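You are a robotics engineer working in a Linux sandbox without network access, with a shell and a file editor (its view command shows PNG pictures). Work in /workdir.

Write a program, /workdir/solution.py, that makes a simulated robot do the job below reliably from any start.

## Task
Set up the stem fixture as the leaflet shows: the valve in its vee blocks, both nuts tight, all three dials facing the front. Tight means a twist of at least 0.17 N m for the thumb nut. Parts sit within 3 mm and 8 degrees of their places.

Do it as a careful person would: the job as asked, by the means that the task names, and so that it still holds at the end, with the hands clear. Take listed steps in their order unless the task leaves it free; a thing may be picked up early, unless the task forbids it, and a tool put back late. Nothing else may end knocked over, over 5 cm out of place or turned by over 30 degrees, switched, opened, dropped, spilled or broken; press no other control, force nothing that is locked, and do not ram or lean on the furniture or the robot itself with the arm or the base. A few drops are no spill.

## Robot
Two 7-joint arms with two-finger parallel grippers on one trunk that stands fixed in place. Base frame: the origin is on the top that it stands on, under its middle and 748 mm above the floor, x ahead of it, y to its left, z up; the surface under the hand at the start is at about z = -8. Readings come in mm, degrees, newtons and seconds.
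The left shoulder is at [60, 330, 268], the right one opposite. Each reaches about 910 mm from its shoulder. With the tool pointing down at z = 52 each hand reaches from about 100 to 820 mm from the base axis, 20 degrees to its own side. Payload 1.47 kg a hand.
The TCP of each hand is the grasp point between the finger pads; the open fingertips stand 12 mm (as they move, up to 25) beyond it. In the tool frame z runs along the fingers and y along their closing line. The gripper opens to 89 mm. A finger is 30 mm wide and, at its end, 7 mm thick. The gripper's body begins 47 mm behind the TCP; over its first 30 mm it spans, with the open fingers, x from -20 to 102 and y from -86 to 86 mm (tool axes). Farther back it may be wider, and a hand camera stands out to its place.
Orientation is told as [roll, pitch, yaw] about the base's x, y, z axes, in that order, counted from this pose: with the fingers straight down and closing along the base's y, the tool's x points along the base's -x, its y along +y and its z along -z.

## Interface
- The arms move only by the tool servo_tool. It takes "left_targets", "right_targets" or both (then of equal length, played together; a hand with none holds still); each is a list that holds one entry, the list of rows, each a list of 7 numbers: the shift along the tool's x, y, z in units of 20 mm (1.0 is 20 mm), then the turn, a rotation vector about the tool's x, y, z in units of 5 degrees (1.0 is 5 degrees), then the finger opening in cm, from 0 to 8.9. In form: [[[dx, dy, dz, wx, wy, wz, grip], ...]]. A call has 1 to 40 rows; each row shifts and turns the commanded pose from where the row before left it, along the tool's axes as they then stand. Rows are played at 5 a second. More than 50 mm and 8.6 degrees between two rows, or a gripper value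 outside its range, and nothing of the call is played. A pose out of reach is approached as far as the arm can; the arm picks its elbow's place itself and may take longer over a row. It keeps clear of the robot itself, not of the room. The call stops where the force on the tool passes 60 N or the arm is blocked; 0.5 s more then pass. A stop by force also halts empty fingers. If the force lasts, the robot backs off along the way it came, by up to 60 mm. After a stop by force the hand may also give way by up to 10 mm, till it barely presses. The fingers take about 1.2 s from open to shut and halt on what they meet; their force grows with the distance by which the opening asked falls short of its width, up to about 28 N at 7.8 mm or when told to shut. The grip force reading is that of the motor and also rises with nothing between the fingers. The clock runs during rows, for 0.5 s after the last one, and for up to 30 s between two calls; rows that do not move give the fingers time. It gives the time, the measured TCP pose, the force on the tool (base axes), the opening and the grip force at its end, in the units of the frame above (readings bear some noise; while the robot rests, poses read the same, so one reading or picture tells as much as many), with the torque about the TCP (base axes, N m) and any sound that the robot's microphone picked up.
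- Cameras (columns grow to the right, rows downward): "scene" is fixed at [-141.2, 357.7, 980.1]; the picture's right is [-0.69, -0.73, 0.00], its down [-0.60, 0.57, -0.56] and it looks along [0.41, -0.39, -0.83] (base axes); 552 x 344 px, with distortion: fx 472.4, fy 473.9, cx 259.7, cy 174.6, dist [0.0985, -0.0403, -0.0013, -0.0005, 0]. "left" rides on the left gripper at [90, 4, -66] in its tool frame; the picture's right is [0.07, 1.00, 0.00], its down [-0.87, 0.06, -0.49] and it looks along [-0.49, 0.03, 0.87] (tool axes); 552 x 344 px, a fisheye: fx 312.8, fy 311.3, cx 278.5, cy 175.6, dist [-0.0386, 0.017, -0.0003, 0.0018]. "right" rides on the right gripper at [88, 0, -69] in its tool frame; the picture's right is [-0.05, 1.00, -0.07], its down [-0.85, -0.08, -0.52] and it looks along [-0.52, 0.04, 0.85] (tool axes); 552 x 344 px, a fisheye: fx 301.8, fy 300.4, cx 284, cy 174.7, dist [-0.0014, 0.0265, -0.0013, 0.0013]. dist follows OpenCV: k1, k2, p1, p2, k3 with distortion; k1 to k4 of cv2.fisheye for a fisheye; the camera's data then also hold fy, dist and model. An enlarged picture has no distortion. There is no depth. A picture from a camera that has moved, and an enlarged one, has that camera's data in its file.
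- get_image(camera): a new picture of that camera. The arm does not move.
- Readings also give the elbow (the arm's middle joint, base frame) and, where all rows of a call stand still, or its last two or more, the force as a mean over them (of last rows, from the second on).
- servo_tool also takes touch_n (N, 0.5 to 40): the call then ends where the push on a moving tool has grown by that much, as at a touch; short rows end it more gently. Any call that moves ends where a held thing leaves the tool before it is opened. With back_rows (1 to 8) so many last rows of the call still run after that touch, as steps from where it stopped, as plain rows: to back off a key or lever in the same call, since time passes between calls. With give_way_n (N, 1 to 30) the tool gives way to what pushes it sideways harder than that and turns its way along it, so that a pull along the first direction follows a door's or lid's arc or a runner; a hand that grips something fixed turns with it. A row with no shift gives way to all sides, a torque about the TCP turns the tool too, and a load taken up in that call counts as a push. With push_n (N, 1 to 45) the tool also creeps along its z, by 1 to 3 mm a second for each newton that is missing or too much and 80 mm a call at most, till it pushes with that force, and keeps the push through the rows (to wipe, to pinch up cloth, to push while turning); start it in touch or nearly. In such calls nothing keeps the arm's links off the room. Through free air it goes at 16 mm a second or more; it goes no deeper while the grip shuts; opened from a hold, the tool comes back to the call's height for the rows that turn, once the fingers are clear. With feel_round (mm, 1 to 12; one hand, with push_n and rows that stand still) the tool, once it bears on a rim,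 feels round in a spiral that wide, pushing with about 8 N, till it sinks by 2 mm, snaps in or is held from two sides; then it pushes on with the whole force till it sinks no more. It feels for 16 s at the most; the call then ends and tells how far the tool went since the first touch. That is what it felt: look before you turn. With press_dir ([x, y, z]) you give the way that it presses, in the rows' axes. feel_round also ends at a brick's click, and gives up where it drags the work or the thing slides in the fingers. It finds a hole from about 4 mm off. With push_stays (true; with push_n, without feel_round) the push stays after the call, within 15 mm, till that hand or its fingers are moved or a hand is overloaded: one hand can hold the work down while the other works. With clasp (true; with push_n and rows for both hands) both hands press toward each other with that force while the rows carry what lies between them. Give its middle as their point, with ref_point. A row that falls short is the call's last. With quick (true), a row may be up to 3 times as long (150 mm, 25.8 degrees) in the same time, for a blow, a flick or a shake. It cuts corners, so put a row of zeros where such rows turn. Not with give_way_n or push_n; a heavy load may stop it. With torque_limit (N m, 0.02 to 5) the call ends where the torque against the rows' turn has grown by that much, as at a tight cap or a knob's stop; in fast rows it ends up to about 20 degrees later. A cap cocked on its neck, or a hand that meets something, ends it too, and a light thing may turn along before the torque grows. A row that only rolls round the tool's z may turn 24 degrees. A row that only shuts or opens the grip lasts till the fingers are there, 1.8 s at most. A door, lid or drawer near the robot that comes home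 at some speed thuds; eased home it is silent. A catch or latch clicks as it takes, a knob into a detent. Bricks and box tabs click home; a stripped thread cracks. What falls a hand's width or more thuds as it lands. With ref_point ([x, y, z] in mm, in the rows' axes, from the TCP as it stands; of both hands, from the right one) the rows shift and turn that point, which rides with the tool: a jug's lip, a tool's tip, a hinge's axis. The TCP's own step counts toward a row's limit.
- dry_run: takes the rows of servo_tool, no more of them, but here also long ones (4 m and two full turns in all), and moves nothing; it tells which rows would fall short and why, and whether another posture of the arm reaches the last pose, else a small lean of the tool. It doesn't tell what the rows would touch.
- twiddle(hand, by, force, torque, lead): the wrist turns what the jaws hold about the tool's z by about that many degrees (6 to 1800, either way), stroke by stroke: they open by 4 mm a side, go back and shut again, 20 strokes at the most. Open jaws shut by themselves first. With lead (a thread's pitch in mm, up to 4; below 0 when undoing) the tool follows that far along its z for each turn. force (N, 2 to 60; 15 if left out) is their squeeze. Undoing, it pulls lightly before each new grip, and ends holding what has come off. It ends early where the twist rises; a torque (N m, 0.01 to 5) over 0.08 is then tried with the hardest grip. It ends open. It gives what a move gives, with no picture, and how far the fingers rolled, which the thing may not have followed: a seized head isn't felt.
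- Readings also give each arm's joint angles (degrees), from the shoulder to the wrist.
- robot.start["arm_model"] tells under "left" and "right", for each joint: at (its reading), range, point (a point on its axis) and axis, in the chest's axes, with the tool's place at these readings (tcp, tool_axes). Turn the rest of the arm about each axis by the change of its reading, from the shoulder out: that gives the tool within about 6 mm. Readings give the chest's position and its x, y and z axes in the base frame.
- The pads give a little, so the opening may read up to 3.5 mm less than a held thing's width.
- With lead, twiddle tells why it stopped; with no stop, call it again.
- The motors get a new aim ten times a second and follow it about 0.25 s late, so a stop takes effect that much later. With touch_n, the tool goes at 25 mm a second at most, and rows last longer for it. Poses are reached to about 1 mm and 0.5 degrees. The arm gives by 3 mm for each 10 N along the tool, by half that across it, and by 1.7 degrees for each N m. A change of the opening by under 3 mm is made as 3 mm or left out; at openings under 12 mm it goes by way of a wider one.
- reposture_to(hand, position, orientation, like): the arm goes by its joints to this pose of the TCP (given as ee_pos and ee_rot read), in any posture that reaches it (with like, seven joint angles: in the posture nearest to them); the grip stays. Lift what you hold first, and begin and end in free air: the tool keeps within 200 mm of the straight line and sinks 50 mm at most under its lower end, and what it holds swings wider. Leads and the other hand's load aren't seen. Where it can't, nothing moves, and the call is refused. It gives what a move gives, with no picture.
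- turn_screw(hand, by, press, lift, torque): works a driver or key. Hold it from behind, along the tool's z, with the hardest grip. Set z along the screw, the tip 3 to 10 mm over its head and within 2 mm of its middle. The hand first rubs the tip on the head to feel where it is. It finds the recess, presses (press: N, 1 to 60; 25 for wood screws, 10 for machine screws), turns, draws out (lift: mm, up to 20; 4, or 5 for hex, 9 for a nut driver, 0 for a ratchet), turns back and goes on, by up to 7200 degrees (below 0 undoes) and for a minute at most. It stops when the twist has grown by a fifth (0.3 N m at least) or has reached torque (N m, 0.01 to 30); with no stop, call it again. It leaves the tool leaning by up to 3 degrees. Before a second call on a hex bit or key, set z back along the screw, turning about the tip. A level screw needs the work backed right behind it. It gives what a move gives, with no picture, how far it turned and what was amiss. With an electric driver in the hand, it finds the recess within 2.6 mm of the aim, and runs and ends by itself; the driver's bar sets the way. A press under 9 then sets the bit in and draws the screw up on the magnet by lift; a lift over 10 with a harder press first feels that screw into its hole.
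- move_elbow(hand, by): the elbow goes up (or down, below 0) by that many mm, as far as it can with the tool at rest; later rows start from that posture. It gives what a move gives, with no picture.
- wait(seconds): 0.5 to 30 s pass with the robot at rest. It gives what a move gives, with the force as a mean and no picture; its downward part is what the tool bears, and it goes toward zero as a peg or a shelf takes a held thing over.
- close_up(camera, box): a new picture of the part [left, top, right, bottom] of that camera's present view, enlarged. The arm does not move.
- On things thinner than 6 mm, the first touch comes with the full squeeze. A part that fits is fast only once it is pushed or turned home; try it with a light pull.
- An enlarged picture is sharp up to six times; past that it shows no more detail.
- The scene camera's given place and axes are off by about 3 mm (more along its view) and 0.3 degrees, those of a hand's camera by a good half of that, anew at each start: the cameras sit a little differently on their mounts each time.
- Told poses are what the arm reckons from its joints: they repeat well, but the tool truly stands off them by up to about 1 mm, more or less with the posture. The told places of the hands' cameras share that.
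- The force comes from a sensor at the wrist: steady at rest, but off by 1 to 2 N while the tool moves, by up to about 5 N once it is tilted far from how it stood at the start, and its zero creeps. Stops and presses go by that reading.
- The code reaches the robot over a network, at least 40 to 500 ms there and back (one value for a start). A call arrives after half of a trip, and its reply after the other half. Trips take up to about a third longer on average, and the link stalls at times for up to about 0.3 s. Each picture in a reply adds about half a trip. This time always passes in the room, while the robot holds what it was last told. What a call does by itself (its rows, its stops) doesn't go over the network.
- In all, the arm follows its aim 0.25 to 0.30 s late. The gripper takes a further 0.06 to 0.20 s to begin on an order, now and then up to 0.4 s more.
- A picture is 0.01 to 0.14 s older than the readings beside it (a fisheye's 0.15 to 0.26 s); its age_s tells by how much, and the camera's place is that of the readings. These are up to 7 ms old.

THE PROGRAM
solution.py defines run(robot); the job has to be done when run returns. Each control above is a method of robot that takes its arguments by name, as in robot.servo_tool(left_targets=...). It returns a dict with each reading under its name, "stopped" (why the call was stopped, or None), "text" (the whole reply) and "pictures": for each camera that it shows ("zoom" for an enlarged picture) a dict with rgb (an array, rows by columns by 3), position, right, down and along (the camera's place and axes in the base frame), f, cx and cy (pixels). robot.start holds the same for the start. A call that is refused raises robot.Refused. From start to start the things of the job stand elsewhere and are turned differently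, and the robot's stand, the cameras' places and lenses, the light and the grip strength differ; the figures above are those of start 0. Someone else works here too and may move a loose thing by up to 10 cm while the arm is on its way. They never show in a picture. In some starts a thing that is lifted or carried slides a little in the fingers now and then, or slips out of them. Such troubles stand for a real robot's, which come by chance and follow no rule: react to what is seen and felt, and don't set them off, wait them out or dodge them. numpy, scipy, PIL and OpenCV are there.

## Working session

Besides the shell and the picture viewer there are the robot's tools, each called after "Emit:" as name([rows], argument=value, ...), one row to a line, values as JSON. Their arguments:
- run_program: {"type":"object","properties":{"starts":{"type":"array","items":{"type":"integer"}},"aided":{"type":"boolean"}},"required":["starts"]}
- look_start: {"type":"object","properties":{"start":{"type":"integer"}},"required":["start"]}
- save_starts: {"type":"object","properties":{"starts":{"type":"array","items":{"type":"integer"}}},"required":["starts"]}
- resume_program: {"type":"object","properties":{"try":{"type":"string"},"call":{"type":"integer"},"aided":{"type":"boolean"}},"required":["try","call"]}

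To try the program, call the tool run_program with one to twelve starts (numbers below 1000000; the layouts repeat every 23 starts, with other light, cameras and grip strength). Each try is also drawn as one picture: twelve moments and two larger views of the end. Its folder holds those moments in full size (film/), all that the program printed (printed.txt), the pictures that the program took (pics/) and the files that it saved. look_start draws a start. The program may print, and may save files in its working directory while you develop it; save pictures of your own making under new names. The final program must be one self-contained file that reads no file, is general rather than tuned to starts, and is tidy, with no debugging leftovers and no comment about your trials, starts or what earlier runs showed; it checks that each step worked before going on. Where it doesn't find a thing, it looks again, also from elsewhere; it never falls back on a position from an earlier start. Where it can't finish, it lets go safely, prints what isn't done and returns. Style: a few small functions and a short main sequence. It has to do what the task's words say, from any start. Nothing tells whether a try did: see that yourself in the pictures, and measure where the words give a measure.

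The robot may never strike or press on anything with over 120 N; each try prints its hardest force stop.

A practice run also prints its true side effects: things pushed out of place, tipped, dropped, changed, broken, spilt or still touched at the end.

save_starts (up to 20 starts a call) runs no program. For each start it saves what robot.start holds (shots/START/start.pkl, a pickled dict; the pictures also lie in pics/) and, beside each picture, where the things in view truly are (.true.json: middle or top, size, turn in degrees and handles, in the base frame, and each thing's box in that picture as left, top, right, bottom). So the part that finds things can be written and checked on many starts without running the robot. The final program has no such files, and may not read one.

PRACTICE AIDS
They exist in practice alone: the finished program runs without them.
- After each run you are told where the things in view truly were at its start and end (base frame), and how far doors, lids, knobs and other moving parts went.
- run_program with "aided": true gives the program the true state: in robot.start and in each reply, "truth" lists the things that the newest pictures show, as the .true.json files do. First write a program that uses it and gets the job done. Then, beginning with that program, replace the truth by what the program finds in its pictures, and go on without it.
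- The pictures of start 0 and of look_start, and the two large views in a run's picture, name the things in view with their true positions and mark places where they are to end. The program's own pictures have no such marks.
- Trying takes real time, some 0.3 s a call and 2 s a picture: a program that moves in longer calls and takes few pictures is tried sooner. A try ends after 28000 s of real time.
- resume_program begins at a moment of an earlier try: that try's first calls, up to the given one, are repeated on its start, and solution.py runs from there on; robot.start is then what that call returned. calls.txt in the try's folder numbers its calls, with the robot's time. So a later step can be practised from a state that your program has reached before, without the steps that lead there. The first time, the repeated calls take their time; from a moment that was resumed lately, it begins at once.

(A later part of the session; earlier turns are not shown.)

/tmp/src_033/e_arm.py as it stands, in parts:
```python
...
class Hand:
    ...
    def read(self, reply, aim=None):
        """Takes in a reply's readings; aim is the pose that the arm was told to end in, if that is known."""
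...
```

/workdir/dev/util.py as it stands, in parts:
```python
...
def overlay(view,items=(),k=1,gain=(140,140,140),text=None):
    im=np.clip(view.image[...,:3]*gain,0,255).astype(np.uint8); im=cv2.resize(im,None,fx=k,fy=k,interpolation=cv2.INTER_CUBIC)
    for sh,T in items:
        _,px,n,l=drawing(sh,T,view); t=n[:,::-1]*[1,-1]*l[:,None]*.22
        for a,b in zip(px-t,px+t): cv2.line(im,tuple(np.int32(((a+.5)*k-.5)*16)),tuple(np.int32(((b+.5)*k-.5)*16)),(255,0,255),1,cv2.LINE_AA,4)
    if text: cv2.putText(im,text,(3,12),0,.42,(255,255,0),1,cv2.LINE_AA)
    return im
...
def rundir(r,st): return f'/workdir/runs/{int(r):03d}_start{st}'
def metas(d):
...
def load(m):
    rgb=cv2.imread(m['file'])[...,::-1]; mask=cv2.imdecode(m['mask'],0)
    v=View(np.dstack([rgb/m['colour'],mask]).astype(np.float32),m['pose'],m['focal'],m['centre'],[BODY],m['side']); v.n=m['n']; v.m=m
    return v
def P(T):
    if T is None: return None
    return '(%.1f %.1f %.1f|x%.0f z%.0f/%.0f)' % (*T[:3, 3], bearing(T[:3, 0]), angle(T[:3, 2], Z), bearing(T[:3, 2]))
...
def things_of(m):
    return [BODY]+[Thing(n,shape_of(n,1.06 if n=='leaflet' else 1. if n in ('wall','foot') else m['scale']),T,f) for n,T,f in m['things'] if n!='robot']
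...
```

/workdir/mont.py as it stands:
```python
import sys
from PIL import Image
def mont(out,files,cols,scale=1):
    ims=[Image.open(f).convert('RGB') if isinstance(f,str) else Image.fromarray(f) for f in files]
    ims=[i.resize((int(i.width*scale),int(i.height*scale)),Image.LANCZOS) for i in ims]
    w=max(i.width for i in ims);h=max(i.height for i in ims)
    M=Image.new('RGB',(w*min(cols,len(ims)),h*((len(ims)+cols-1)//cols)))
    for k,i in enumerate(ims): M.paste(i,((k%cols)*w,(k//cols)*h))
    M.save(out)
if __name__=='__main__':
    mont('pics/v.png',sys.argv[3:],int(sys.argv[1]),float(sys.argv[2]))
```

```bash
cd /workdir && cat src/j_job.py && cat src/h_plan.py
```

```text
# ---------------------------------------------------------------- the job

# The leaflet's steps: a part, and where its middle belongs along the plate and over the table.
STEPS = ([('vee block', x, PLATE_TOP + 15.8) for x in VEE_PINS] + [('end stop', x, PLATE_TOP + 18.65) for x in STOP_PINS]
         + [('valve', np.mean(STOP_PINS), PLATE_TOP + 27.4)] + [('pillar', x, PLATE_TOP + 24.85) for x in STUDS]
         + [('bridge', 0, BRIDGE_TOP - 5.7)] + [('nut', x, BRIDGE_TOP + 7.15) for x in STUDS]
         + [('bush', x, BRIDGE_TOP - 1.7) for x in GAUGE_HOLES] + [('dial', x, BRIDGE_TOP + 30.6) for x in GAUGE_HOLES])
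RECHECKS = STEPS[-3:-1]  # the dials that a later one may have brushed
THREAD, PITCH, TIGHTENING = 7.2, 1.15, .25  # a nut's way along the thread, its way in one turn, its twist in N m
ATTEMPTS = 30


def seat_of(bench, name, x, z):
    return bench.plate.pose @ shift(x * bench.scale, 0, z * bench.scale) @ turn(-90 * Y * (name == 'valve'))


def lay_aside(bench, part):
    """Lays a part, or else a neighbour that hems it in, on a clear spot; failing that, shoves it."""
    for other in sorted(bench.loose(), key=lambda thing: norm(thing.middle - part.middle))[:3]:
        if norm(other.middle - part.middle) < other.shape.radius + 70:
            views = examine(bench, other)
            plan = rehearsed(bench, plan_aside, other)
            if plan.hand:
                carry(bench, plan, views)
                return confirm(bench, other, [portrait(bench, plan.hand, other)])
    plan = rehearsed(bench, plan_shove, part)
    if plan.hand:
        return shove(bench, plan)
    bench.forget(part)
    raise Mishap(f'the {part.name} cannot be gripped')


def lies_on_plate(bench, part):
    corners = apply(inv(bench.plate.pose) @ part.pose, part.shape.corners)
    return (abs(corners[:, :2]) < bench.plate.shape.corners.max(0)[:2] - 3).all(1).any()


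def will_be_hemmed_in(bench, part):
    """Whether the finished fixture would keep the fingers from a part."""
    later = copy(bench)
    later.things = [thing for thing in bench.things if thing.fixed]
    later.things += [Thing(step[0], shape_of(step[0], bench.scale), seat_of(bench, *step)) for step in STEPS]
    return norm(part.middle - bench.plate.middle) < 230 and not plan_aside(later, part).hand


def check_seat(bench, part, least_views=1):
    """Makes sure, if need be from more sides, that a part sits at its place, and sees which way a dial faces."""
    views, goal, dial = [], part.pose, part.name == 'dial'
    hand = min(bench.hands, key=lambda h: distance(h.pose, goal))
    for side, leeway in ((0, .15), (-.8, .22), (.8, .3)):
        if side or distance(hand.pose, goal) > 130:
            hand = bench.aim(part.middle, 230, unit(Z + side * bench.plate.pose[:3, 1]))
        views.append(portrait(bench, hand, part))
        score, pose = best_of(refine(part.shape, start, views, (1, 1, 3, 3, 3, 8), known=True)
                              for start in goal @ spins(12 if dial else 1))
        in_place = norm((pose - goal)[:3, 3] * [.7, .7, 1]) < 2.5 + dial and angle(pose[:3, 2], goal[:3, 2]) < 6
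        part.fixed = in_place and score > max(.35, USUAL_MATCH[part.name] - leeway)
        if part.fixed and len(views) >= least_views:
            part.pose = goal @ turn(bearing((inv(goal) @ pose)[:, 0]) * Z * dial)
            return
    starts = [shift(0, 0, height) @ goal for height in range(0, 60, 4)] + list(goal @ (spins(12) if dial else [UPSIDE_DOWN]))
    score, part.pose = best_of(track(part.shape, start, views, FREE, 10, True) for start in starts)
    if score < .35:
        bench.forget(part)
    raise Mishap(f'the {part.name} does not sit at its place')


def take_again(bench, part, goal):
    """Grips a part on the fixture so that it can be turned to a goal."""
    plan = rehearsed(bench, plan_turn, part, goal)
    if not plan.hand:
        raise Mishap(f'the {part.name} cannot be gripped')
    hover_over(bench, plan)
    grasp(plan)
    return plan


def screw_down(bench, nut, seat):
    """Turns a nut till it has withstood the tightening twist twice; tells whether it has, down on the bridge."""
    plan, stalls = take_again(bench, nut, nut.pose), 0
    hand = plan.hand
    for _ in range(8):
        lead = PITCH if hand.pose[2, 3] - plan.pick[2, 3] > seat[2, 3] - nut.pose[2, 3] + 1 else .05
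        hand.read(hand.robot.twiddle(hand=hand.side, by=1080, lead=lead, torque=TIGHTENING))
        stalls = stalls + 1 if 'rose to the torque' in hand.reply['text'] else 0
        if stalls == 2:
            break
    let_go(plan)
    nut.pose = seat
    check_seat(bench, nut)
    return stalls == 2


def face_front(bench, dial, seat):
    """Tells whether a dial is seen to stand straight in its bush and face the front, and else turns it that way."""
    if dial.fixed:
        check_seat(bench, dial, 2)
    off = bearing((inv(seat) @ dial.pose)[:, 0])
    if dial.fixed and abs(off) <= 3:
        return True
    plan = take_again(bench, dial, seat @ turn((off - np.clip(off, -120, 120)) * Z))
    plan.hand.move(plan.place)
    let_go(plan)
    dial.pose, dial.fixed = plan.goal, True
    return False


def better_laid_aside(bench, part, goals, costs):
    """Whether a part gets to a goal more easily if it is set down and taken anew on the way."""
    direct = plan_move(bench, part, goals, costs).cost
    aside = plan_aside(bench, part) if direct > 5 else Plan()
    return aside.hand and aside.cost + plan_move(bench, Thing(part.name, part.shape, aside.goal), goals, costs).cost < direct - 1


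def bring(bench, name, seat):
    """One move toward having a part of that name at its seat; gives the part once it is there."""
    find_again(bench, name)
    strays = [part for part in bench.loose()
              if lies_on_plate(bench, part) or (name == 'bridge' and will_be_hemmed_in(bench, part))]
    if strays and [part.name for part in strays] != [name]:
        return lay_aside(bench, max(strays, key=lambda part: part.middle[2]))
    if not bench.loose(name):
        raise Mishap(f'no {name} is to be found')
    goals = seat @ (spins(24) if name == 'dial' else symmetries(name))
    costs = (name == 'dial') * 2 * np.sqrt(angle(goals[:, :3, 0], seat[:3, 0]) / 180)
    part = min(strays or bench.loose(name), key=lambda p: plan_move(bench, p, goals, costs).cost)
    if better_laid_aside(bench, part, goals, costs):
        return lay_aside(bench, part)
    views = examine(bench, part)
    plan = rehearsed(bench, plan_move, part, goals, costs)
    if not plan.hand:
        return lay_aside(bench, part)
    carry(bench, plan, views, bench.named('bridge')[0] if name in ('bush', 'dial') else bench.plate)
    check_seat(bench, part)
    return part


def set_dial(bench, seat):
    """One move toward having a dial in a bush and facing the front; tells whether it does."""
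    for dial in bench.named('dial'):
        if distance(dial.pose, seat) < 7:
            return face_front(bench, dial, seat)
    bring(bench, 'dial', seat)
    return False


def persist(step, *arguments):
    """Repeats a step till it gives a result, also after mishaps."""
    trouble = 'it does not come right'
    for _ in range(ATTEMPTS):
        try:
            if result := step(*arguments):
                return result
        except Mishap as mishap:
            trouble = str(mishap)
    raise Mishap(trouble)


def fit(bench, name, x, z):
    """Does one of the leaflet's steps."""
    seat = seat_of(bench, name, x, z)
    if name == 'dial':
        persist(set_dial, bench, seat)
    elif name == 'nut':
        persist(screw_down, bench, persist(bring, bench, name, seat @ shift(0, 0, THREAD)), seat)
    else:
        persist(bring, bench, name, seat)


def survey(bench):
    views = find_plate(bench)
    find_leaflet(bench, views)
    measure_plate(bench)
    find_tray(bench, views)
    search(bench, COUNTS, bench.plate.middle)
    settle_heights(bench)


def run(robot):
    bench, to_do = Bench(robot), STEPS + RECHECKS
    try:
        survey(bench)
        while to_do:
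            fit(bench, *to_do[0])
            to_do.pop(0)
    except Mishap as mishap:
        print(f'Not done: {", ".join(name for name, _, _ in dict.fromkeys(to_do))} ({mishap}).')
    for hand in bench.hands:
        with suppress(Mishap):
            bench.park(hand)
# ---------------------------------------------------------------- choosing a hand and a grip

PLAY = 9.  # how much wider than a part the fingers open


@dataclass
class Plan:
    """A hand takes a part of that width at the tool pose pick and lets it go at place."""
    cost: float = np.inf
    part: Thing = None
    hand: Hand = None
    width: float = 0.
    pick: np.ndarray = None
    place: np.ndarray = None

    @property
    def goal(self):
        return self.place @ inv(self.pick) @ self.part.pose


@lru_cache
def grips(name, scale):
    """For each way to grip a part: its width, tool poses in the part's frame and their costs."""
    ways, corners = [], shape_of(name, scale).corners
    options = box(np.arange(0, 360, 7.5), [-10, -5, 0, 5, 10], [-7, -3, 0, 2.5, 5, 8, 12])
    for frame, width, across, along, cost in GRIPS[name]:
        frame, tip = moved_to(frame, frame[:3, 3] * scale), fingertip(width * scale)
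        tools = np.array([frame @ turn(pitch * Y) @ DOWN @ shift(off, 0, depth - tip) for pitch, off, depth in options])
        patch = apply(frame, box(np.linspace(-across, across, 7), [0], np.linspace(-along, along, 7)) * scale)
        inside = np.array([apply_each(inv(tools), point) for point in patch])
        held = ramp(np.minimum(15.5 - abs(inside[..., 0]), tip - inside[..., 2]), 0, 4).mean(0)
        proud = corners[abs(apply(inv(frame), corners)[:, 1]) > width * scale / 2 + .5][::4]
        for corner in proud:
            spot = apply_each(inv(tools), corner)
            held[(abs(spot[:, 0]) < 17) & (spot[:, 2] < tip + 1.5)] = 0
        costs = cost + 2.5 * ramp(held, .7, .1) ** 2 + (options[:, 1] / 18) ** 2 + options[:, 2] / 200
        ways.append((width * scale, tools[held > .17], costs[held > .17]))
    return ways


def plan_move(bench, part, goals, goal_costs):
    """The cheapest way to take a part to one of the goals in one go."""
    relief, best = bench.relief(part), Plan()
    starts = part.pose @ symmetries(part.name)
    for lean, (width, tools, costs) in product((5, 68), grips(part.name, bench.scale)):
        picks, places = starts[:, None] @ tools, goals[:, None] @ tools
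        steep = [poses[..., 2, 2] < -np.cos(np.radians(lean)) for poses in (picks, places)]
        usable = steep[0].any(0) & steep[1].any(0) & (costs + .5 + (lean > 5) < best.cost)
        if not usable.any():
            continue
        pick_costs, place_costs = (handling_costs(bench, relief, poses, chosen & usable, width)
                                   for poses, chosen in zip((picks, places), steep))
        place_costs += np.reshape(goal_costs, (-1, 1))
        for hand, own in zip(bench.hands, pick_costs):
            eyes = apply_each(picks[np.isfinite(own)], hand.mount[:3, 3]) + 70 * Z
            own[np.isfinite(own)] += 3 * bench.screened(part.middle, eyes)
        totals = costs + pick_costs.min(1) + place_costs.min(1) + [[.15 * hand.parked] for hand in bench.hands]
        h, k = np.unravel_index(totals.argmin(), totals.shape)
        if totals[h, k] < best.cost:
            best = Plan(totals[h, k], part, bench.hands[h], width,
                        picks[pick_costs[h, :, k].argmin(), k], places[place_costs[h, :, k].argmin(), k])
    return best


def handling_costs(bench, relief, poses, chosen, width):
    """For each hand and each of the chosen tool poses: the cost of opening or shutting the fingers there."""
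    costs = np.full((2, *chosen.shape), np.inf)
    costs[:, chosen] = [hand.strain(poses[chosen]) for hand in bench.hands]
    chosen = np.isfinite(costs).any(0)
    jaws = fingers(round(width), round(width + PLAY)).skin
    costs[:, chosen] += relief.crowding(poses[chosen], jaws)
    for hand, own in zip(bench.hands, costs):
        chosen = np.isfinite(own)
        own[chosen] += np.where(relief.headroom(poses[chosen], hand.body.skin[::3])[2] > 4, 0, np.inf)
    return costs


def free_spot(bench, part):
    """A clear spot of the table that both hands reach well, away from where a part lies."""
    spots = box(range(160, 620, 20), range(-500, 501, 20), [bench.floor])
    spots = spots[in_work_area(bench, spots, -50)]
    relief, poses = bench.relief(part), np.array([shift(*spot) for spot in spots])
    costs = sum(ramp(abs(norm((spots - hand.shoulder)[:, :2], axis=1) - 430), 50, 500) for hand in bench.hands)
    for radius, weight in ((10, 9), (30, 9), (50, 3), (70, .6), (100, .2)):
        costs += weight * (relief.headroom(poses, ring(radius, 1))[2] < 0)
    costs += 2 * ramp(bench.plate.shape.outside(apply(inv(bench.plate.pose), spots)), 110, 50)
    return spots[(costs + (norm(spots - part.middle, axis=1) < 60)).argmin()]


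def plan_aside(bench, part):
    """The cheapest way to lay a part on a clear spot, if possible in a handier way."""
    spot, rolls = free_spot(bench, part), spins(2) if part.name in ROUND else symmetries(part.name)
    gaps = (0, 4, 14) if part.name in ('nut', 'bush') else (0,)
    choices = list(product(enumerate(RESTS[part.name]), spins(12), rolls, gaps))
    goals = [laid(part.shape, spin @ rest @ roll, spot + gap * Z) for (_, rest), spin, roll, gap in choices]
    costs = [20 * rank * (part.name not in ('dial', 'valve')) + gap / 2 for (rank, _), _, _, gap in choices]
    return plan_move(bench, part, np.array(goals), costs)


def on_tiptoe(lean, roll):
    """The tool pose, leaning and rolled by so much, that has the shut fingers' lowest edge just over the origin."""
    pose = turn(lean * Y) @ DOWN @ turn(roll * Z)
    corners = apply(pose, np.vstack(fingers(0, 0).solids[:2]))
    return shift(*3 * Z - corners[corners[:, 2] < corners[:, 2].min() + 1].mean(0)) @ pose


def touches(bench, part):
    """Where fingers can drag a part by its top, or push it after a run-up: rows of (spot, run-up, cost)."""
    points = apply(part.pose, np.outer([0, .7, .15, .5], part.shape.corners[:, 2].min() * Z))
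    spots = [level_at(bench, point) for point in points]
    heights = -Relief([part], bench.floor).headroom(np.array([shift(*spot) for spot in spots]), [0 * Z])[0]
    drags = [(spot + max(0, height - 8) * Z, 0, 0) for spot, height in zip(spots, heights) if part.name not in ROUND]
    return drags + [(spot, run_up, cost) for spot, cost in zip(spots, (1, 4)) for run_up in (25, 35, 50, 90)]


def plan_shove(bench, part):
    """The cheapest way to get a part toward a clear spot with shut fingers."""
    reliefs, plans = [bench.relief()] + 4 * [bench.relief(part)], [Plan()]
    wanted = unit((free_spot(bench, part) - part.middle) * [1, 1, 0])
    tips = np.vstack([spins(36) @ on_tiptoe(*turns) for turns in product((0, 20, 30, 38, 45, 52), (0, -90, 90))])
    for hand, veer, (spot, run_up, cost) in product(bench.hands, range(-105, 106, 15), touches(bench, part)):
        way = apply(turn(veer * Z), wanted)
        path = [shift(*spot + gone * way) @ tips for gone in np.linspace(-run_up, max(30, 60 - run_up), 4)]
        blocked = reliefs[1].headroom(np.array([shift(*40 * way + 3 * Z) @ part.pose]), part.shape.skin)[0] < 0
        costs = cost + hand.strain(path[0]) + hand.strain(path[-1]) + abs(veer) / 60 + 6 * blocked
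        for relief, poses in zip(reliefs[run_up == 0:], path):
            costs[costs < np.inf] += relief.crowding(poses[costs < np.inf], hand.skin(0, 0))
        plans.append(Plan(costs.min(), part, hand, 0, path[0][costs.argmin()], path[-1][costs.argmin()]))
    return min(plans, key=lambda plan: plan.cost)


def plan_turn(bench, part, goal):
    """The cheapest way to turn a part at its place to a goal, with a grip from straight above."""
    height, width = np.multiply(TURNING_GRIPS[part.name], bench.scale)
    tools = shift(0, 0, height + fingertip(width)) @ spins(24 if part.name in ROUND else 2) @ DOWN
    picks, places, plans = part.pose @ tools, goal @ tools, [Plan()]
    for hand in bench.hands:
        costs = hand.strain(picks) + hand.strain(places) + .15 * hand.parked
        plans.append(Plan(costs.min(), part, hand, width, picks[costs.argmin()], places[costs.argmin()]))
    return min(plans, key=lambda plan: plan.cost)


def rehearsed(bench, planner, *arguments):
    """The planner's cheapest plan that the robot says the arm can follow, with the fingers set for the part."""
    for _ in range(12):
        plan = planner(bench, *arguments)
        if not plan.hand:
            break
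        bench.make_room(plan.hand)
        bench.limber(plan.hand)
        plan.hand.grip(plan.width + PLAY)
        hand, relief, way = plan.hand, bench.relief(plan.part), [plan.hand.aim]
        load = apply(inv(plan.pick) @ plan.part.pose, plan.part.shape.corners)
        for goal, roll in ((plan.pick, hand.roll), (plan.place, 0)):
            leg = hand.route(way[-1], roll, goal, relief, load) or []
            way += leg[::len(leg) // 16 + 1] + leg[-1:] + [goal]
            if not leg or not hand.reaches(way):
                hand.snags.append(goal)
                break
        else:
            return plan
    return Plan()
```

```bash
cd /workdir && cat lg.sh ms.sh; ls runs/038_start606 | head -50; J=1 ./lg.sh 038 606 455 490 260 | grep -vE 'refine|plan_move| err | pic |track|small|free_spot' | head -70
```

```text
#!/bin/bash
# lg.sh run start from to [width]  : log lines between call numbers
awk -v a=$3 -v b=$4 '{n=substr($1,2)+0; if(n>=a&&n<=b) print}' runs/$(printf %03d $1)_start$2/log.txt | sed -E 's/(left|right) joints allow[^]]*\]//; s/the force on the tool changed by as much as was asked[^.]*\.?/TOUCH/; s/stops so far: [0-9]+, the hardest at [0-9]+ N//; s/ +/ /g; s/\[ /[/g; s/ cpu 0\.[0-9]//; s/stopped in row ([0-9]+) \((left|right) hand\):/@\1/; s/ t[0-9]+ c[0-9]+\]/]/' | if [ -z "$J" ]; then sed -E 's/ J \[[^]]*\]//'; else cat; fi | cut -c1-${5:-260}
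#!/bin/bash
# ms.sh run starts... : steps and mishaps
r=$1; shift
for s in "$@"; do echo -n "$s: "; grep -E "STEP|MISHAP|heard|Error" runs/$(printf %03d $r)_start$s/log.txt | grep -v "does not come right" | sed -E 's/^\[([0-9]+) t[0-9]+ c[0-9]+\] STEP ([0-9]+).*/S\2@\1/; s/^\[([0-9]+) t[0-9]+ c[0-9]+\] MISHAP (the )?(.{0,48}).*/[\1 \3]/; s/^\[([0-9]+) t.*heard: ([a-z, ]{0,20}).*/<\1 \2>/' | tr '\n' ' '; echo; done
calls.txt
ck143.pkl
ck167.pkl
ck323.pkl
ck475.pkl
film
film.png
log.txt
pics
printed.txt
solution.py
views.pkl./lg.sh: line 3: printf: 038: invalid octal number
awk: fatal: cannot open file `runs/003_start606/log.txt' for reading: No such file or directory
```

```bash
cd /workdir && J=1 ./lg.sh 38 606 470 530 300 | grep -vE 'refine|plan_move| err | pic |track|small|free_spot' | head -70
```

```text
[470] . l 18 {'touch_n': 3.5} [293. -62.9 52.7] [0 59 84] F [-0.3 -0.6 1.5] w 18.9 J [34 15 10 146 116 46 -161] @18 TOUCH
[470] lower [left (292.7 -63.2 52.0|x-95 z121/-95)] -> 0.72
[470] work_home [[5.44 end stop(290.3 -84.6 72.9|x-95 z1/61) left 19.45 (390.8 144.6 25.9|x-121 z149/61) (293.0 -63.1 51.6|x-95 z120/-95)] (-5.3 0.0 27.7|x-0 z121/-0) (292.7 -63.2 52.0|x-95 z121/-95)] -> True
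[471] . l 1 [293. -62.9 52.6] [0 59 84] F [0.2 0. 0.7] w 28.7 J [34 15 10 146 116 46 -161] 
[472] . l 5 [292.4 -61.8 107.2] [0 59 84] F [0.1 -0.1 0.5] w 28.7 J [34 4 12 149 110 44 -150] 
[473] . l 1 [292.6 -61.9 107.2] [0 59 84] F [0. 0. 0.5] w 88.4 J [34 4 12 149 110 44 -150] 
[475] check_seat [end stop(290.9 -84.7 33.2|x-95 z0/-72)] -> None
[475] STEP 3 end stop 67.7
[477] . l 16 [243.8 175.7 139.6] [13 5 23] F [0.2 0.1 0.2] w 88.4 J [22 -29 19 156 8 66 -124] 
[481] . l 12 [248.3 257.9 123. ] [14 24 86] F [-0.2 0.3 0.2] w 88.4 J [1 -34 -3 166 22 67 -110] 
[483] confirm [end stop(207.0 192.5 3.7|x-101 z91/152) [v92 v93]] -> None cpu 1.3
[484] . l 1 [248.4 257.8 123. ] [14 24 85] F [-0.4 0.3 0.3] w 28.7 J [1 -34 -2 166 22 67 -110] 
[488] . l 13 [210.7 191.3 73.4] [1 0 152] F [0.2 -0.1 0.2] w 87.6 J [24 -46 27 180 28 46 -5] 
[490] confirm [end stop(206.8 192.5 4.4|x69 z89/152) [v92 v93 v94]] -> None cpu 1.6
[491] . l 1 [210.8 191.2 73.2] [2 0 152] F [0. -0.1 0.1] w 28.7 J [24 -46 26 180 29 46 -5] 
[492] . l 1 [212.7 191.3 68.3] [2 -1 152] F [0.1 0.1 0.2] w 28.7 J [23 -42 26 179 28 45 -6] 
[493] . l 11 {'touch_n': 4} [212. 190.9 23.6] [2 -1 152] F [0.2 0.1 0.4] w 28.7 J [26 -25 26 180 30 26 -6] 
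[494] . l 1 [212. 190.8 23.6] [1 -1 152] F [0.3 0. 0.3] w 19.2 J [26 -25 26 180 30 26 -5] 
[495] . l 3 [212.3 190.6 44.3] [1 -1 152] F [0.1 0. -0.4] w 19.2 J [26 -34 25 180 28 35 -4] 
[497] . l 9 [263.2 74.6 44. ] [0 0 120] F [0.1 0.3 -0.4] w 19.2 J [21 -5 32 158 5 26 -12] 
[499] in_hand [[21.86 end stop(260.4 79.5 24.9|x-63 z92/120) left 19.45 (211.8 190.5 24.3|x-28 z178/-147) (262.5 75.7 24.2|x-60 z180/120)] v95 (-5.0 0.5 19.3|x76 z90/-180)] -> [(-5.3 0.1 18.9|x10 z88/180) True]
[500] . l 1 [263.3 74.5 43.8] [0 -1 120] F [0.1 -0.1 -0.4] w 19.2 J [21 -4 32 157 4 28 -11] 
[501] . l 10 {'touch_n': 3.5} [263.2 75.2 23.5] [0 -1 120] F [0.3 0.1 0.6] w 19.2 J [20 1 32 158 -2 23 -7] @10 TOUCH
[501] lower [left (262.9 75.0 22.9|x-60 z178/110)] -> 0.59
[502] . l 1 [263.2 75.1 23.4] [0 -2 120] F [0.4 0. 0. ] w 28.1 J [20 1 32 157 -3 24 -6] 
[503] . l 5 [262.9 75. 79.1] [0 -2 120] F [0.2 0. 0. ] w 28.1 J [23 -12 31 156 9 37 -15] 
[504] . l 1 [263.1 74.9 79. ] [0 -2 120] F [0.2 0.1 0. ] w 87.6 J [23 -12 31 156 9 37 -15] 
[506] confirm [end stop(260.2 81.0 4.0|x-117 z90/120) [v96]] -> None
[508] . l 9 [263.6 98.2 143.4] [0 1 80] F [0.2 0. 0.1] w 87.6 J [32 -27 17 156 11 49 -60] 
[512] . l 15 [251.6 88.2 144.4] [2 -2 160] F [0.3 -0.5 0. ] w 87.6 J [17 -29 33 154 22 54 13] 
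[514] confirm [end stop(260.7 80.4 5.0|x40 z90/120) [v97 v98]] -> None cpu 1.3
[515] . l 1 [251.4 88.1 145.1] [2 -2 160] F [0.2 0. 0.1] w 28.4 J [17 -29 33 154 22 54 13] 
[519] . l 24 [255.9 87.5 76.3] [2 -22 -61] F [0.3 -0.2 0.4] w 88.1 J [26 -23 42 172 69 11 121] 
[521] confirm [end stop(260.6 80.5 4.5|x24 z90/120) [v97 v98 v99]] -> None cpu 1.5
[522] . l 1 [255.8 87.4 76.3] [2 -22 -61] F [0.4 -0.2 0.4] w 29.2 J [26 -23 42 172 69 11 121] 
[523] . l 1 [253.7 86.5 71.4] [2 -23 -61] F [0.2 -0.2 0.5] w 29.2 J [29 -20 41 171 75 7 117] 
[524] . l 12 {'touch_n': 4} [255.5 88. 25.4] [2 -23 -61] F [0.4 -0.1 0.4] w 29.2 J [-32 -8 98 158 130 3 58] 
[525] . l 1 [255.5 88. 25.4] [2 -23 -61] F [0.3 -0.1 0.4] w 19.2 J [-32 -8 98 158 130 3 58] 
[526] . l 3 [255.6 88.7 45.7] [2 -23 -61] F [0.5 -0.2 -0.4] w 19.2 J [21 -7 47 162 115 -1 73] 
[528] . l 34 [381.7 150. 42.1] [-1 67 -151] F [1.9 -0.8 -0.2] w 19.2 J [99 56 -24 130 118 -48 -8] 
[530] in_hand [[7.69 end stop(400.1 160.4 33.9|x30 z1/-96) left 19.45 (255.6 87.6 25.3|x119 z157/-55) (382.0 149.6 22.3|x30 z112/30)] v100 (-0.2 -0.2 22.8|x-0 z113/-0)] -> [(-0.0 0.0 22.8|x-0 z113/0) True]
```

```bash
cd /workdir && J=1 ./lg.sh 38 612 345 368 300 | grep -vE 'refine|plan_move| err |track|small|free_spot' | head -50; cat dev/util.py | head -80
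```

```text
[345] . l 1 [320.6 129.1 112.9] [0 -30 123] F [0.4 0.7 0.7] w 87.6 J [9 8 34 129 -11 75 -7] 
[347] pic 65 left [315.3 137.9 40.6] 52 f 760
[347] check_seat [pillar(315.3 137.9 40.6|x-27 z0/-87)] -> None
[347] STEP 7 bridge 0
[348] . l 1 [320.6 129.1 112.8] [0 -30 123] F [0.3 0.6 0.7] w 39.3 J [9 8 34 129 -11 75 -7] 
[352] . l 27 [477.9 695.4 74.4] [0 0 -91] F [0.4 0.2 0. ] w 87.9 J [-34 27 -8 107 5 46 44] 
[354] pic 66 left [475.6 695.5 2.1] 146 f 268
[354] confirm [bridge(474.6 695.6 2.1|x89 z0/-115) [v66]] -> None
[355] . l 1 [477.1 695.1 74.3] [0 0 -91] F [0.1 0.2 0.2] w 38.7 J [-34 27 -8 107 5 46 44] 
[356] . l 1 [474.3 695.6 69.4] [0 0 -91] F [0.2 0.2 0.1] w 38.7 J [-34 27 -8 108 6 45 44] 
[357] . l 12 {'touch_n': 4} [474.6 695.8 23.8] [0 0 -91] F [0.2 0.1 0.2] w 38.7 J [-34 33 -8 108 7 39 43] 
[358] . l 1 [474.5 695.7 23.5] [0 0 -91] F [0. 0.2 0. ] w 30.4 J [-34 33 -8 109 7 39 43] 
[359] . l 3 [474.3 695.9 32.5] [0 0 -91] F [0.1 0.3 2.9] w 31.7 J [-34 32 -8 109 7 40 43] @3 the force on the tool passed its limit at 90 N (the readings are from after the stop); the commanded pose is now the measured one
[359] MISHAP @3 the force on the tool passed its limit at 90 N (the readings are from after the stop); the commanded pose is now the measured one
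[360] . l 1 [473.9 695.8 32.2] [0 0 -91] F [-1.5 -0.4 3.2] w 0.0 J [-34 32 -8 109 6 40 43] 
[362] . l 14 [444.2 640.3 331.1] [0 20 -120] F [0.3 0.3 0. ] w 87.6 J [-27 -11 -8 118 -12 56 30] 
[364] pic 67 left [474. 695.7 -3.7] 240 f 438
[365] pic 68 left [484.7 696.8 2.1] 151 f 705
[366] . l 1 [444.1 640. 330.6] [0 20 -120] F [0.2 0.3 -0.1] w 39.3 J [-27 -11 -8 118 -12 56 30] 
import glob,pickle,sys,numpy as np
np.set_printoptions(precision=2,suppress=True,linewidth=200)
sys.path.insert(0,'/workdir')
from mont import mont
for _f in sorted(glob.glob('/workdir/src/*.py')): exec(compile(open(_f).read(),_f,'exec'))
def raw_view(s,e=None):
    T=np.eye(4);T[:3]=np.c_[s['right'],s['down'],s['along'],s['position']]
    T[:3,:3]=Rotation.from_matrix(T[:3,:3]).as_matrix()
    if e is not None: T=T@nudge(e)
    return View(np.dstack([s['rgb']/140,np.ones(s['rgb'].shape[:2])]).astype(np.float32),T,s['f'],(s['cx'],s['cy']),side=s.get('cam'))
def overlay(view,items=(),k=1,gain=(140,140,140),text=None):
    im=np.clip(view.image[...,:3]*gain,0,255).astype(np.uint8); im=cv2.resize(im,None,fx=k,fy=k,interpolation=cv2.INTER_CUBIC)
    for sh,T in items:
        _,px,n,l=drawing(sh,T,view); t=n[:,::-1]*[1,-1]*l[:,None]*.22
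        for a,b in zip(px-t,px+t): cv2.line(im,tuple(np.int32(((a+.5)*k-.5)*16)),tuple(np.int32(((b+.5)*k-.5)*16)),(255,0,255),1,cv2.LINE_AA,4)
    if text: cv2.putText(im,text,(3,12),0,.42,(255,255,0),1,cv2.LINE_AA)
    return im
import os,time
def rundir(r,st): return f'/workdir/runs/{int(r):03d}_start{st}'
def metas(d):
    out=[];f=open(d+'/views.pkl','rb')
    while True:
        try: out.append(pickle.load(f))
        except EOFError: break
    fs=sorted(glob.glob(d+'/pics/*_zoom.png'),key=lambda s:int(os.path.basename(s).split('_')[0]))
    if len(fs)==len(out)+1: fs=fs[1:]
    for m,fn in zip(out,fs): m['file']=fn
    return out
BODY=robot_body([(60,330,268),(60,-330,268)])
def load(m):
    rgb=cv2.imread(m['file'])[...,::-1]; mask=cv2.imdecode(m['mask'],0)
    v=View(np.dstack([rgb/m['colour'],mask]).astype(np.float32),m['pose'],m['focal'],m['centre'],[BODY],m['side']); v.n=m['n']; v.m=m
    return v
def P(T):
    if T is None: return None
    return '(%.1f %.1f %.1f|x%.0f z%.0f/%.0f)' % (*T[:3, 3], bearing(T[:3, 0]), angle(T[:3, 2], Z), bearing(T[:3, 2]))
NAMES={'vee block':'vee block','end stop':'end stop','spacer pillar':'pillar','gauge bridge':'bridge','setting valve':'valve','gauge bush':'bush','dial gauge':'dial','thumb nut':'nut'}
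def truth_of(ms):
    out={}
    for m in ms:
        for t in m['truth'] or []: out[(t['name'],tuple(t['centre']))]=dict(t,name=NAMES[t['name']])
    return list(out.values())
def things_of(m):
    return [BODY]+[Thing(n,shape_of(n,1.06 if n=='leaflet' else 1. if n in ('wall','foot') else m['scale']),T,f) for n,T,f in m['things'] if n!='robot']
def compare(things,tr,lim=3):
    o=[];used=set()
    for t in tr:
        c=np.array(t['centre']);cand=[x for x in things if x.name==t['name']]
        ctr=lambda x: x.middle
        x=min(cand,key=lambda x:norm(ctr(x)-c),default=None)
        if x is None or norm(ctr(x)-c)>25: o.append(f"MISS {t['name']}{c}t{t['tilt']:.0f}"); continue
        used.add(x); d=ctr(x)-c; dt=angle(x.pose[:3,2],Z)-t['tilt']
        if norm(d)>lim or (abs(dt)>6 and x.name!='valve'): o.append(f"{x.name}{c} d{d.round(1)} t{t['tilt']:.0f}{dt:+.0f}")
    return o+[f"EXTRA {x.name}{P(x.pose)}" for x in things if x.name in COUNTS and x not in used]
class FakeRobot:
    Refused=KeyError
    def __init__(s): s.start=pickle.load(open('/workdir/shots/0/start.pkl','rb'))
def bench_of(m):
    b=Bench(FakeRobot()); b.things=things_of(m); b.floor,b.scale=m['floor'],m['scale']; b.named('wall') and b.share_room(); return b
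def at_call(ms,c): return [m for m in ms if m['call']<=c][-1]
```

```bash
cd /workdir && cat > /tmp/a.py <<'E'
exec(open('/workdir/dev/util.py').read())
ms=metas(rundir(38,612))
ims=[]
for n in (66,67,68):
    m=[m for m in ms if m['n']==n][0]; v=load(m)
    ims.append(overlay(v,[(t.shape,t.pose) for t in things_of(m) if t.name in ('bridge','leaflet','tray')],1))
    ims.append(overlay(v,[],1))
    print([(t.name,P(t.pose)) for t in things_of(m) if not t.fixed or t.name in('tray','leaflet')])
mont('/workdir/pics/v.png',ims,2,1)
E
python3 /tmp/a.py;  J=1 ./lg.sh 38 612 366 395 300 | grep -vE 'refine|plan_move| err |track|small|free_spot' | head -50
```

```text
[('leaflet', '(537.4 269.2 -10.0|x-85 z0/-87)'), ('tray', '(265.2 -88.6 -3.6|x-86 z0/45)'), ('bush', '(455.1 168.8 5.9|x-1 z0/77)'), ('bush', '(406.7 58.4 5.9|x0 z0/120)'), ('bush', '(484.8 108.2 5.9|x-1 z0/138)'), ('nut', '(263.1 490.5 3.5|x-1 z0/-97)'), ('dial', '(516.4 -171.0 5.3|x120 z90/30)'), ('dial', '(137.0 153.4 8.5|x-165 z92/106)'), ('bridge', '(475.6 695.5 2.1|x89 z0/-135)'), ('nut', '(354.9 573.4 3.5|x1 z0/-144)'), ('dial', '(449.7 -44.7 7.1|x102 z93/-168)')]
[('leaflet', '(537.4 269.2 -10.0|x-85 z0/-87)'), ('tray', '(265.2 -88.6 -3.6|x-86 z0/45)'), ('bush', '(455.1 168.8 5.9|x-1 z0/77)'), ('bush', '(406.7 58.4 5.9|x0 z0/120)'), ('bush', '(484.8 108.2 5.9|x-1 z0/138)'), ('nut', '(263.1 490.5 3.5|x-1 z0/-97)'), ('dial', '(516.4 -171.0 5.3|x120 z90/30)'), ('dial', '(137.0 153.4 8.5|x-165 z92/106)'), ('nut', '(354.9 573.4 3.5|x1 z0/-144)'), ('dial', '(449.7 -44.7 7.1|x102 z93/-168)')]
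[('leaflet', '(537.4 269.2 -10.0|x-85 z0/-87)'), ('tray', '(265.2 -88.6 -3.6|x-86 z0/45)'), ('bush', '(455.1 168.8 5.9|x-1 z0/77)'), ('bush', '(406.7 58.4 5.9|x0 z0/120)'), ('bush', '(484.8 108.2 5.9|x-1 z0/138)'), ('nut', '(263.1 490.5 3.5|x-1 z0/-97)'), ('dial', '(516.4 -171.0 5.3|x120 z90/30)'), ('dial', '(137.0 153.4 8.5|x-165 z92/106)'), ('nut', '(354.9 573.4 3.5|x1 z0/-144)'), ('dial', '(449.7 -44.7 7.1|x102 z93/-168)')]
[366] . l 1 [444.1 640. 330.6] [0 20 -120] F [0.2 0.3 -0.1] w 39.3 J [-27 -11 -8 118 -12 56 30] 
[370] . l 11 [485.6 697.6 73.8] [0 0 -91] F [0.3 0.1 0. ] w 87.6 J [-31 29 -11 105 7 46 44] 
[372] pic 69 left [484.8 696.4 2.1] 146 f 269
[372] confirm [bridge(484.1 695.9 2.1|x89 z0/-92) [v69]] -> None
[373] . l 1 [485.1 697. 73.4] [0 0 -91] F [0.1 0.1 0. ] w 38.5 J [-31 29 -11 106 7 46 44] 
[374] . l 1 [483.8 695.7 68.3] [0 0 -91] F [0.1 0.3 -0.2] w 38.5 J [-31 29 -11 106 7 46 43] 
[375] . l 12 {'touch_n': 4} [484. 696. 23.5] [0 0 -92] F [0. 0. 0.2] w 38.5 J [-34 34 -8 107 7 40 43] 
[376] . l 1 [484. 696.1 23.8] [0 0 -92] F [0.1 -0.1 0.1] w 0.0 J [-34 34 -8 107 7 40 43] 
[377] . l 1 [484. 696.1 23.7] [0 0 -92] F [0.1 0. 0.2] w 38.7 J [-34 34 -8 107 7 40 43] 
[378] . l 5 [483.7 695.7 78.8] [0 0 -92] F [-0.1 0.1 -0.1] w 38.7 J [-33 28 -9 106 6 47 44] 
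[379] . l 1 [483.9 695.5 78.5] [0 0 -92] F [-0.1 0.1 -0.1] w 87.9 J [-33 28 -9 106 6 47 44] 
[379] MISHAP the fingers did not get hold of the bridge
[380] . l 1 [483.9 695.5 78.5] [0 0 -92] F [-0.1 0.1 -0.2] w 38.7 J [-33 28 -9 106 6 47 44] 
[384] . l 30 [483.9 695.3 74.4] [0 0 89] F [0.1 0.1 0.1] w 87.9 J [-60 29 22 106 -14 47 -122] 
[386] pic 70 left [484.1 695.9 2.1] 146 f 269
[388] . l 17 [421. 695.1 168. ] [0 20 -180] F [-0.3 -0.3 -0.7] w 87.9 J [-65 5 15 126 22 38 -66] 
[390] pic 71 left [484.1 695.9 2.1] 146 f 438
[390] MISHAP the bridge is not where it was
[392] . l 8 [420.4 694.9 331.9] [0 20 -180] F [-0.3 -0.2 -1. ] w 87.9 J [-64 -4 12 109 19 64 -59] 
[394] pic 72 left [484.1 695.9 -3.7] 240 f 440
[395] pic 73 left [417.8 726.5 2.1] 151 f 736
```

View /workdir/pics/v.png

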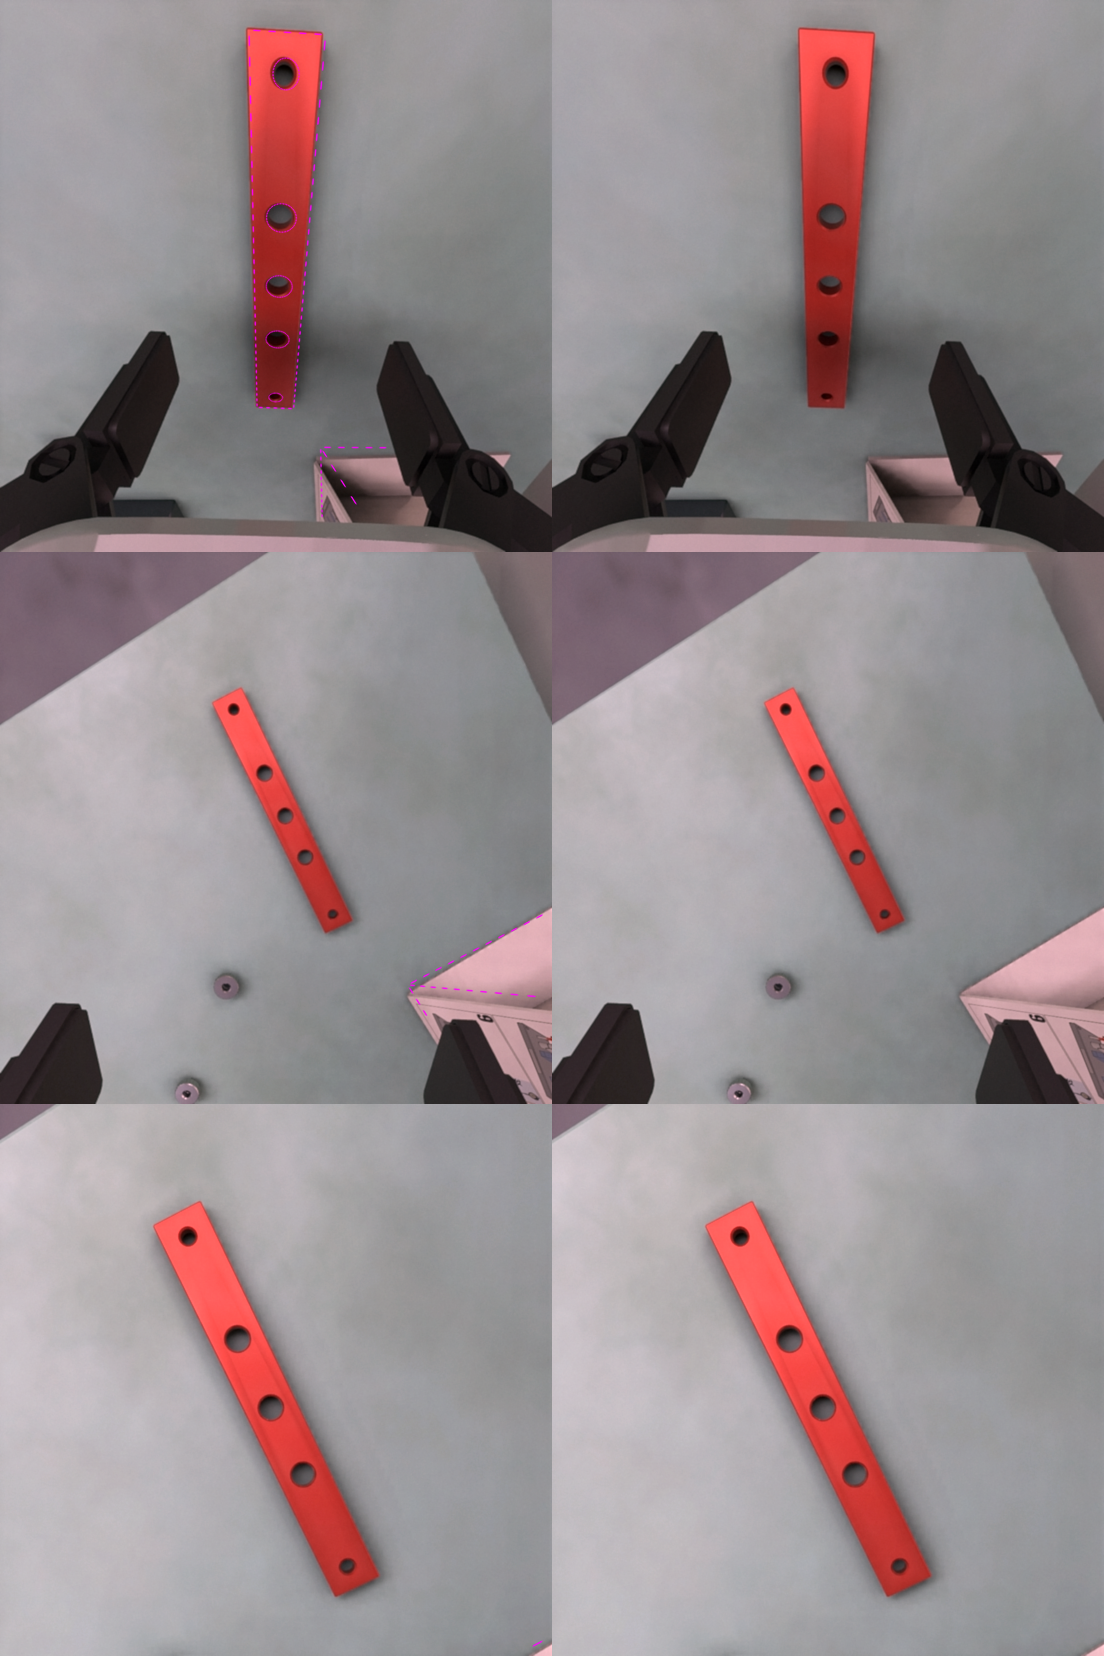

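```bash
cd /workdir && for d in runs/*/; do f=$d/log.txt; [ -f $f ] && grep -H -o -E "^\[[0-9]+ .{0,60}.*passed its limit at [0-9]+ N" $f | grep -v MISHAP | sed -E 's/ +/ /g; s/F \[.*passed its limit/.. /' | head -3; done | cut -c1-170 | tail -40
```

```text
runs/016_start3//log.txt:[933 t1481 c347] . l 6 [315.5 -68. 106.6] [ 0 0 49] ..  at 76 N
runs/016_start3//log.txt:[938 t1485 c347] . l 28 [315.6 -67.7 110.7] [ 0 0 50] ..  at 69 N
runs/018_start19//log.txt:[263 t461 c91] . l 19 [367.8 298.7 183.9] [ 4 -30 149] ..  at 85 N
runs/018_start19//log.txt:[266 t465 c91] . l 16 [361. 320.1 210.9] [ 5 -25 150] ..  at 96 N
runs/018_start19//log.txt:[268 t468 c92] . l 15 [354. 342.2 230.5] [ 5 -22 152] ..  at 99 N
runs/019_start11//log.txt:[536 t1141 c72] . l 24 {'push_n': 8, 'press_dir': [-0.38, -0.0, 0.92]} [536.2 -33.7 107.1] [ 0 22 153] ..  at 60 N
runs/038_start612//log.txt:[359 t596 c64] . l 3 [474.3 695.9 32.5] [ 0 0 -91] ..  at 90 N
```

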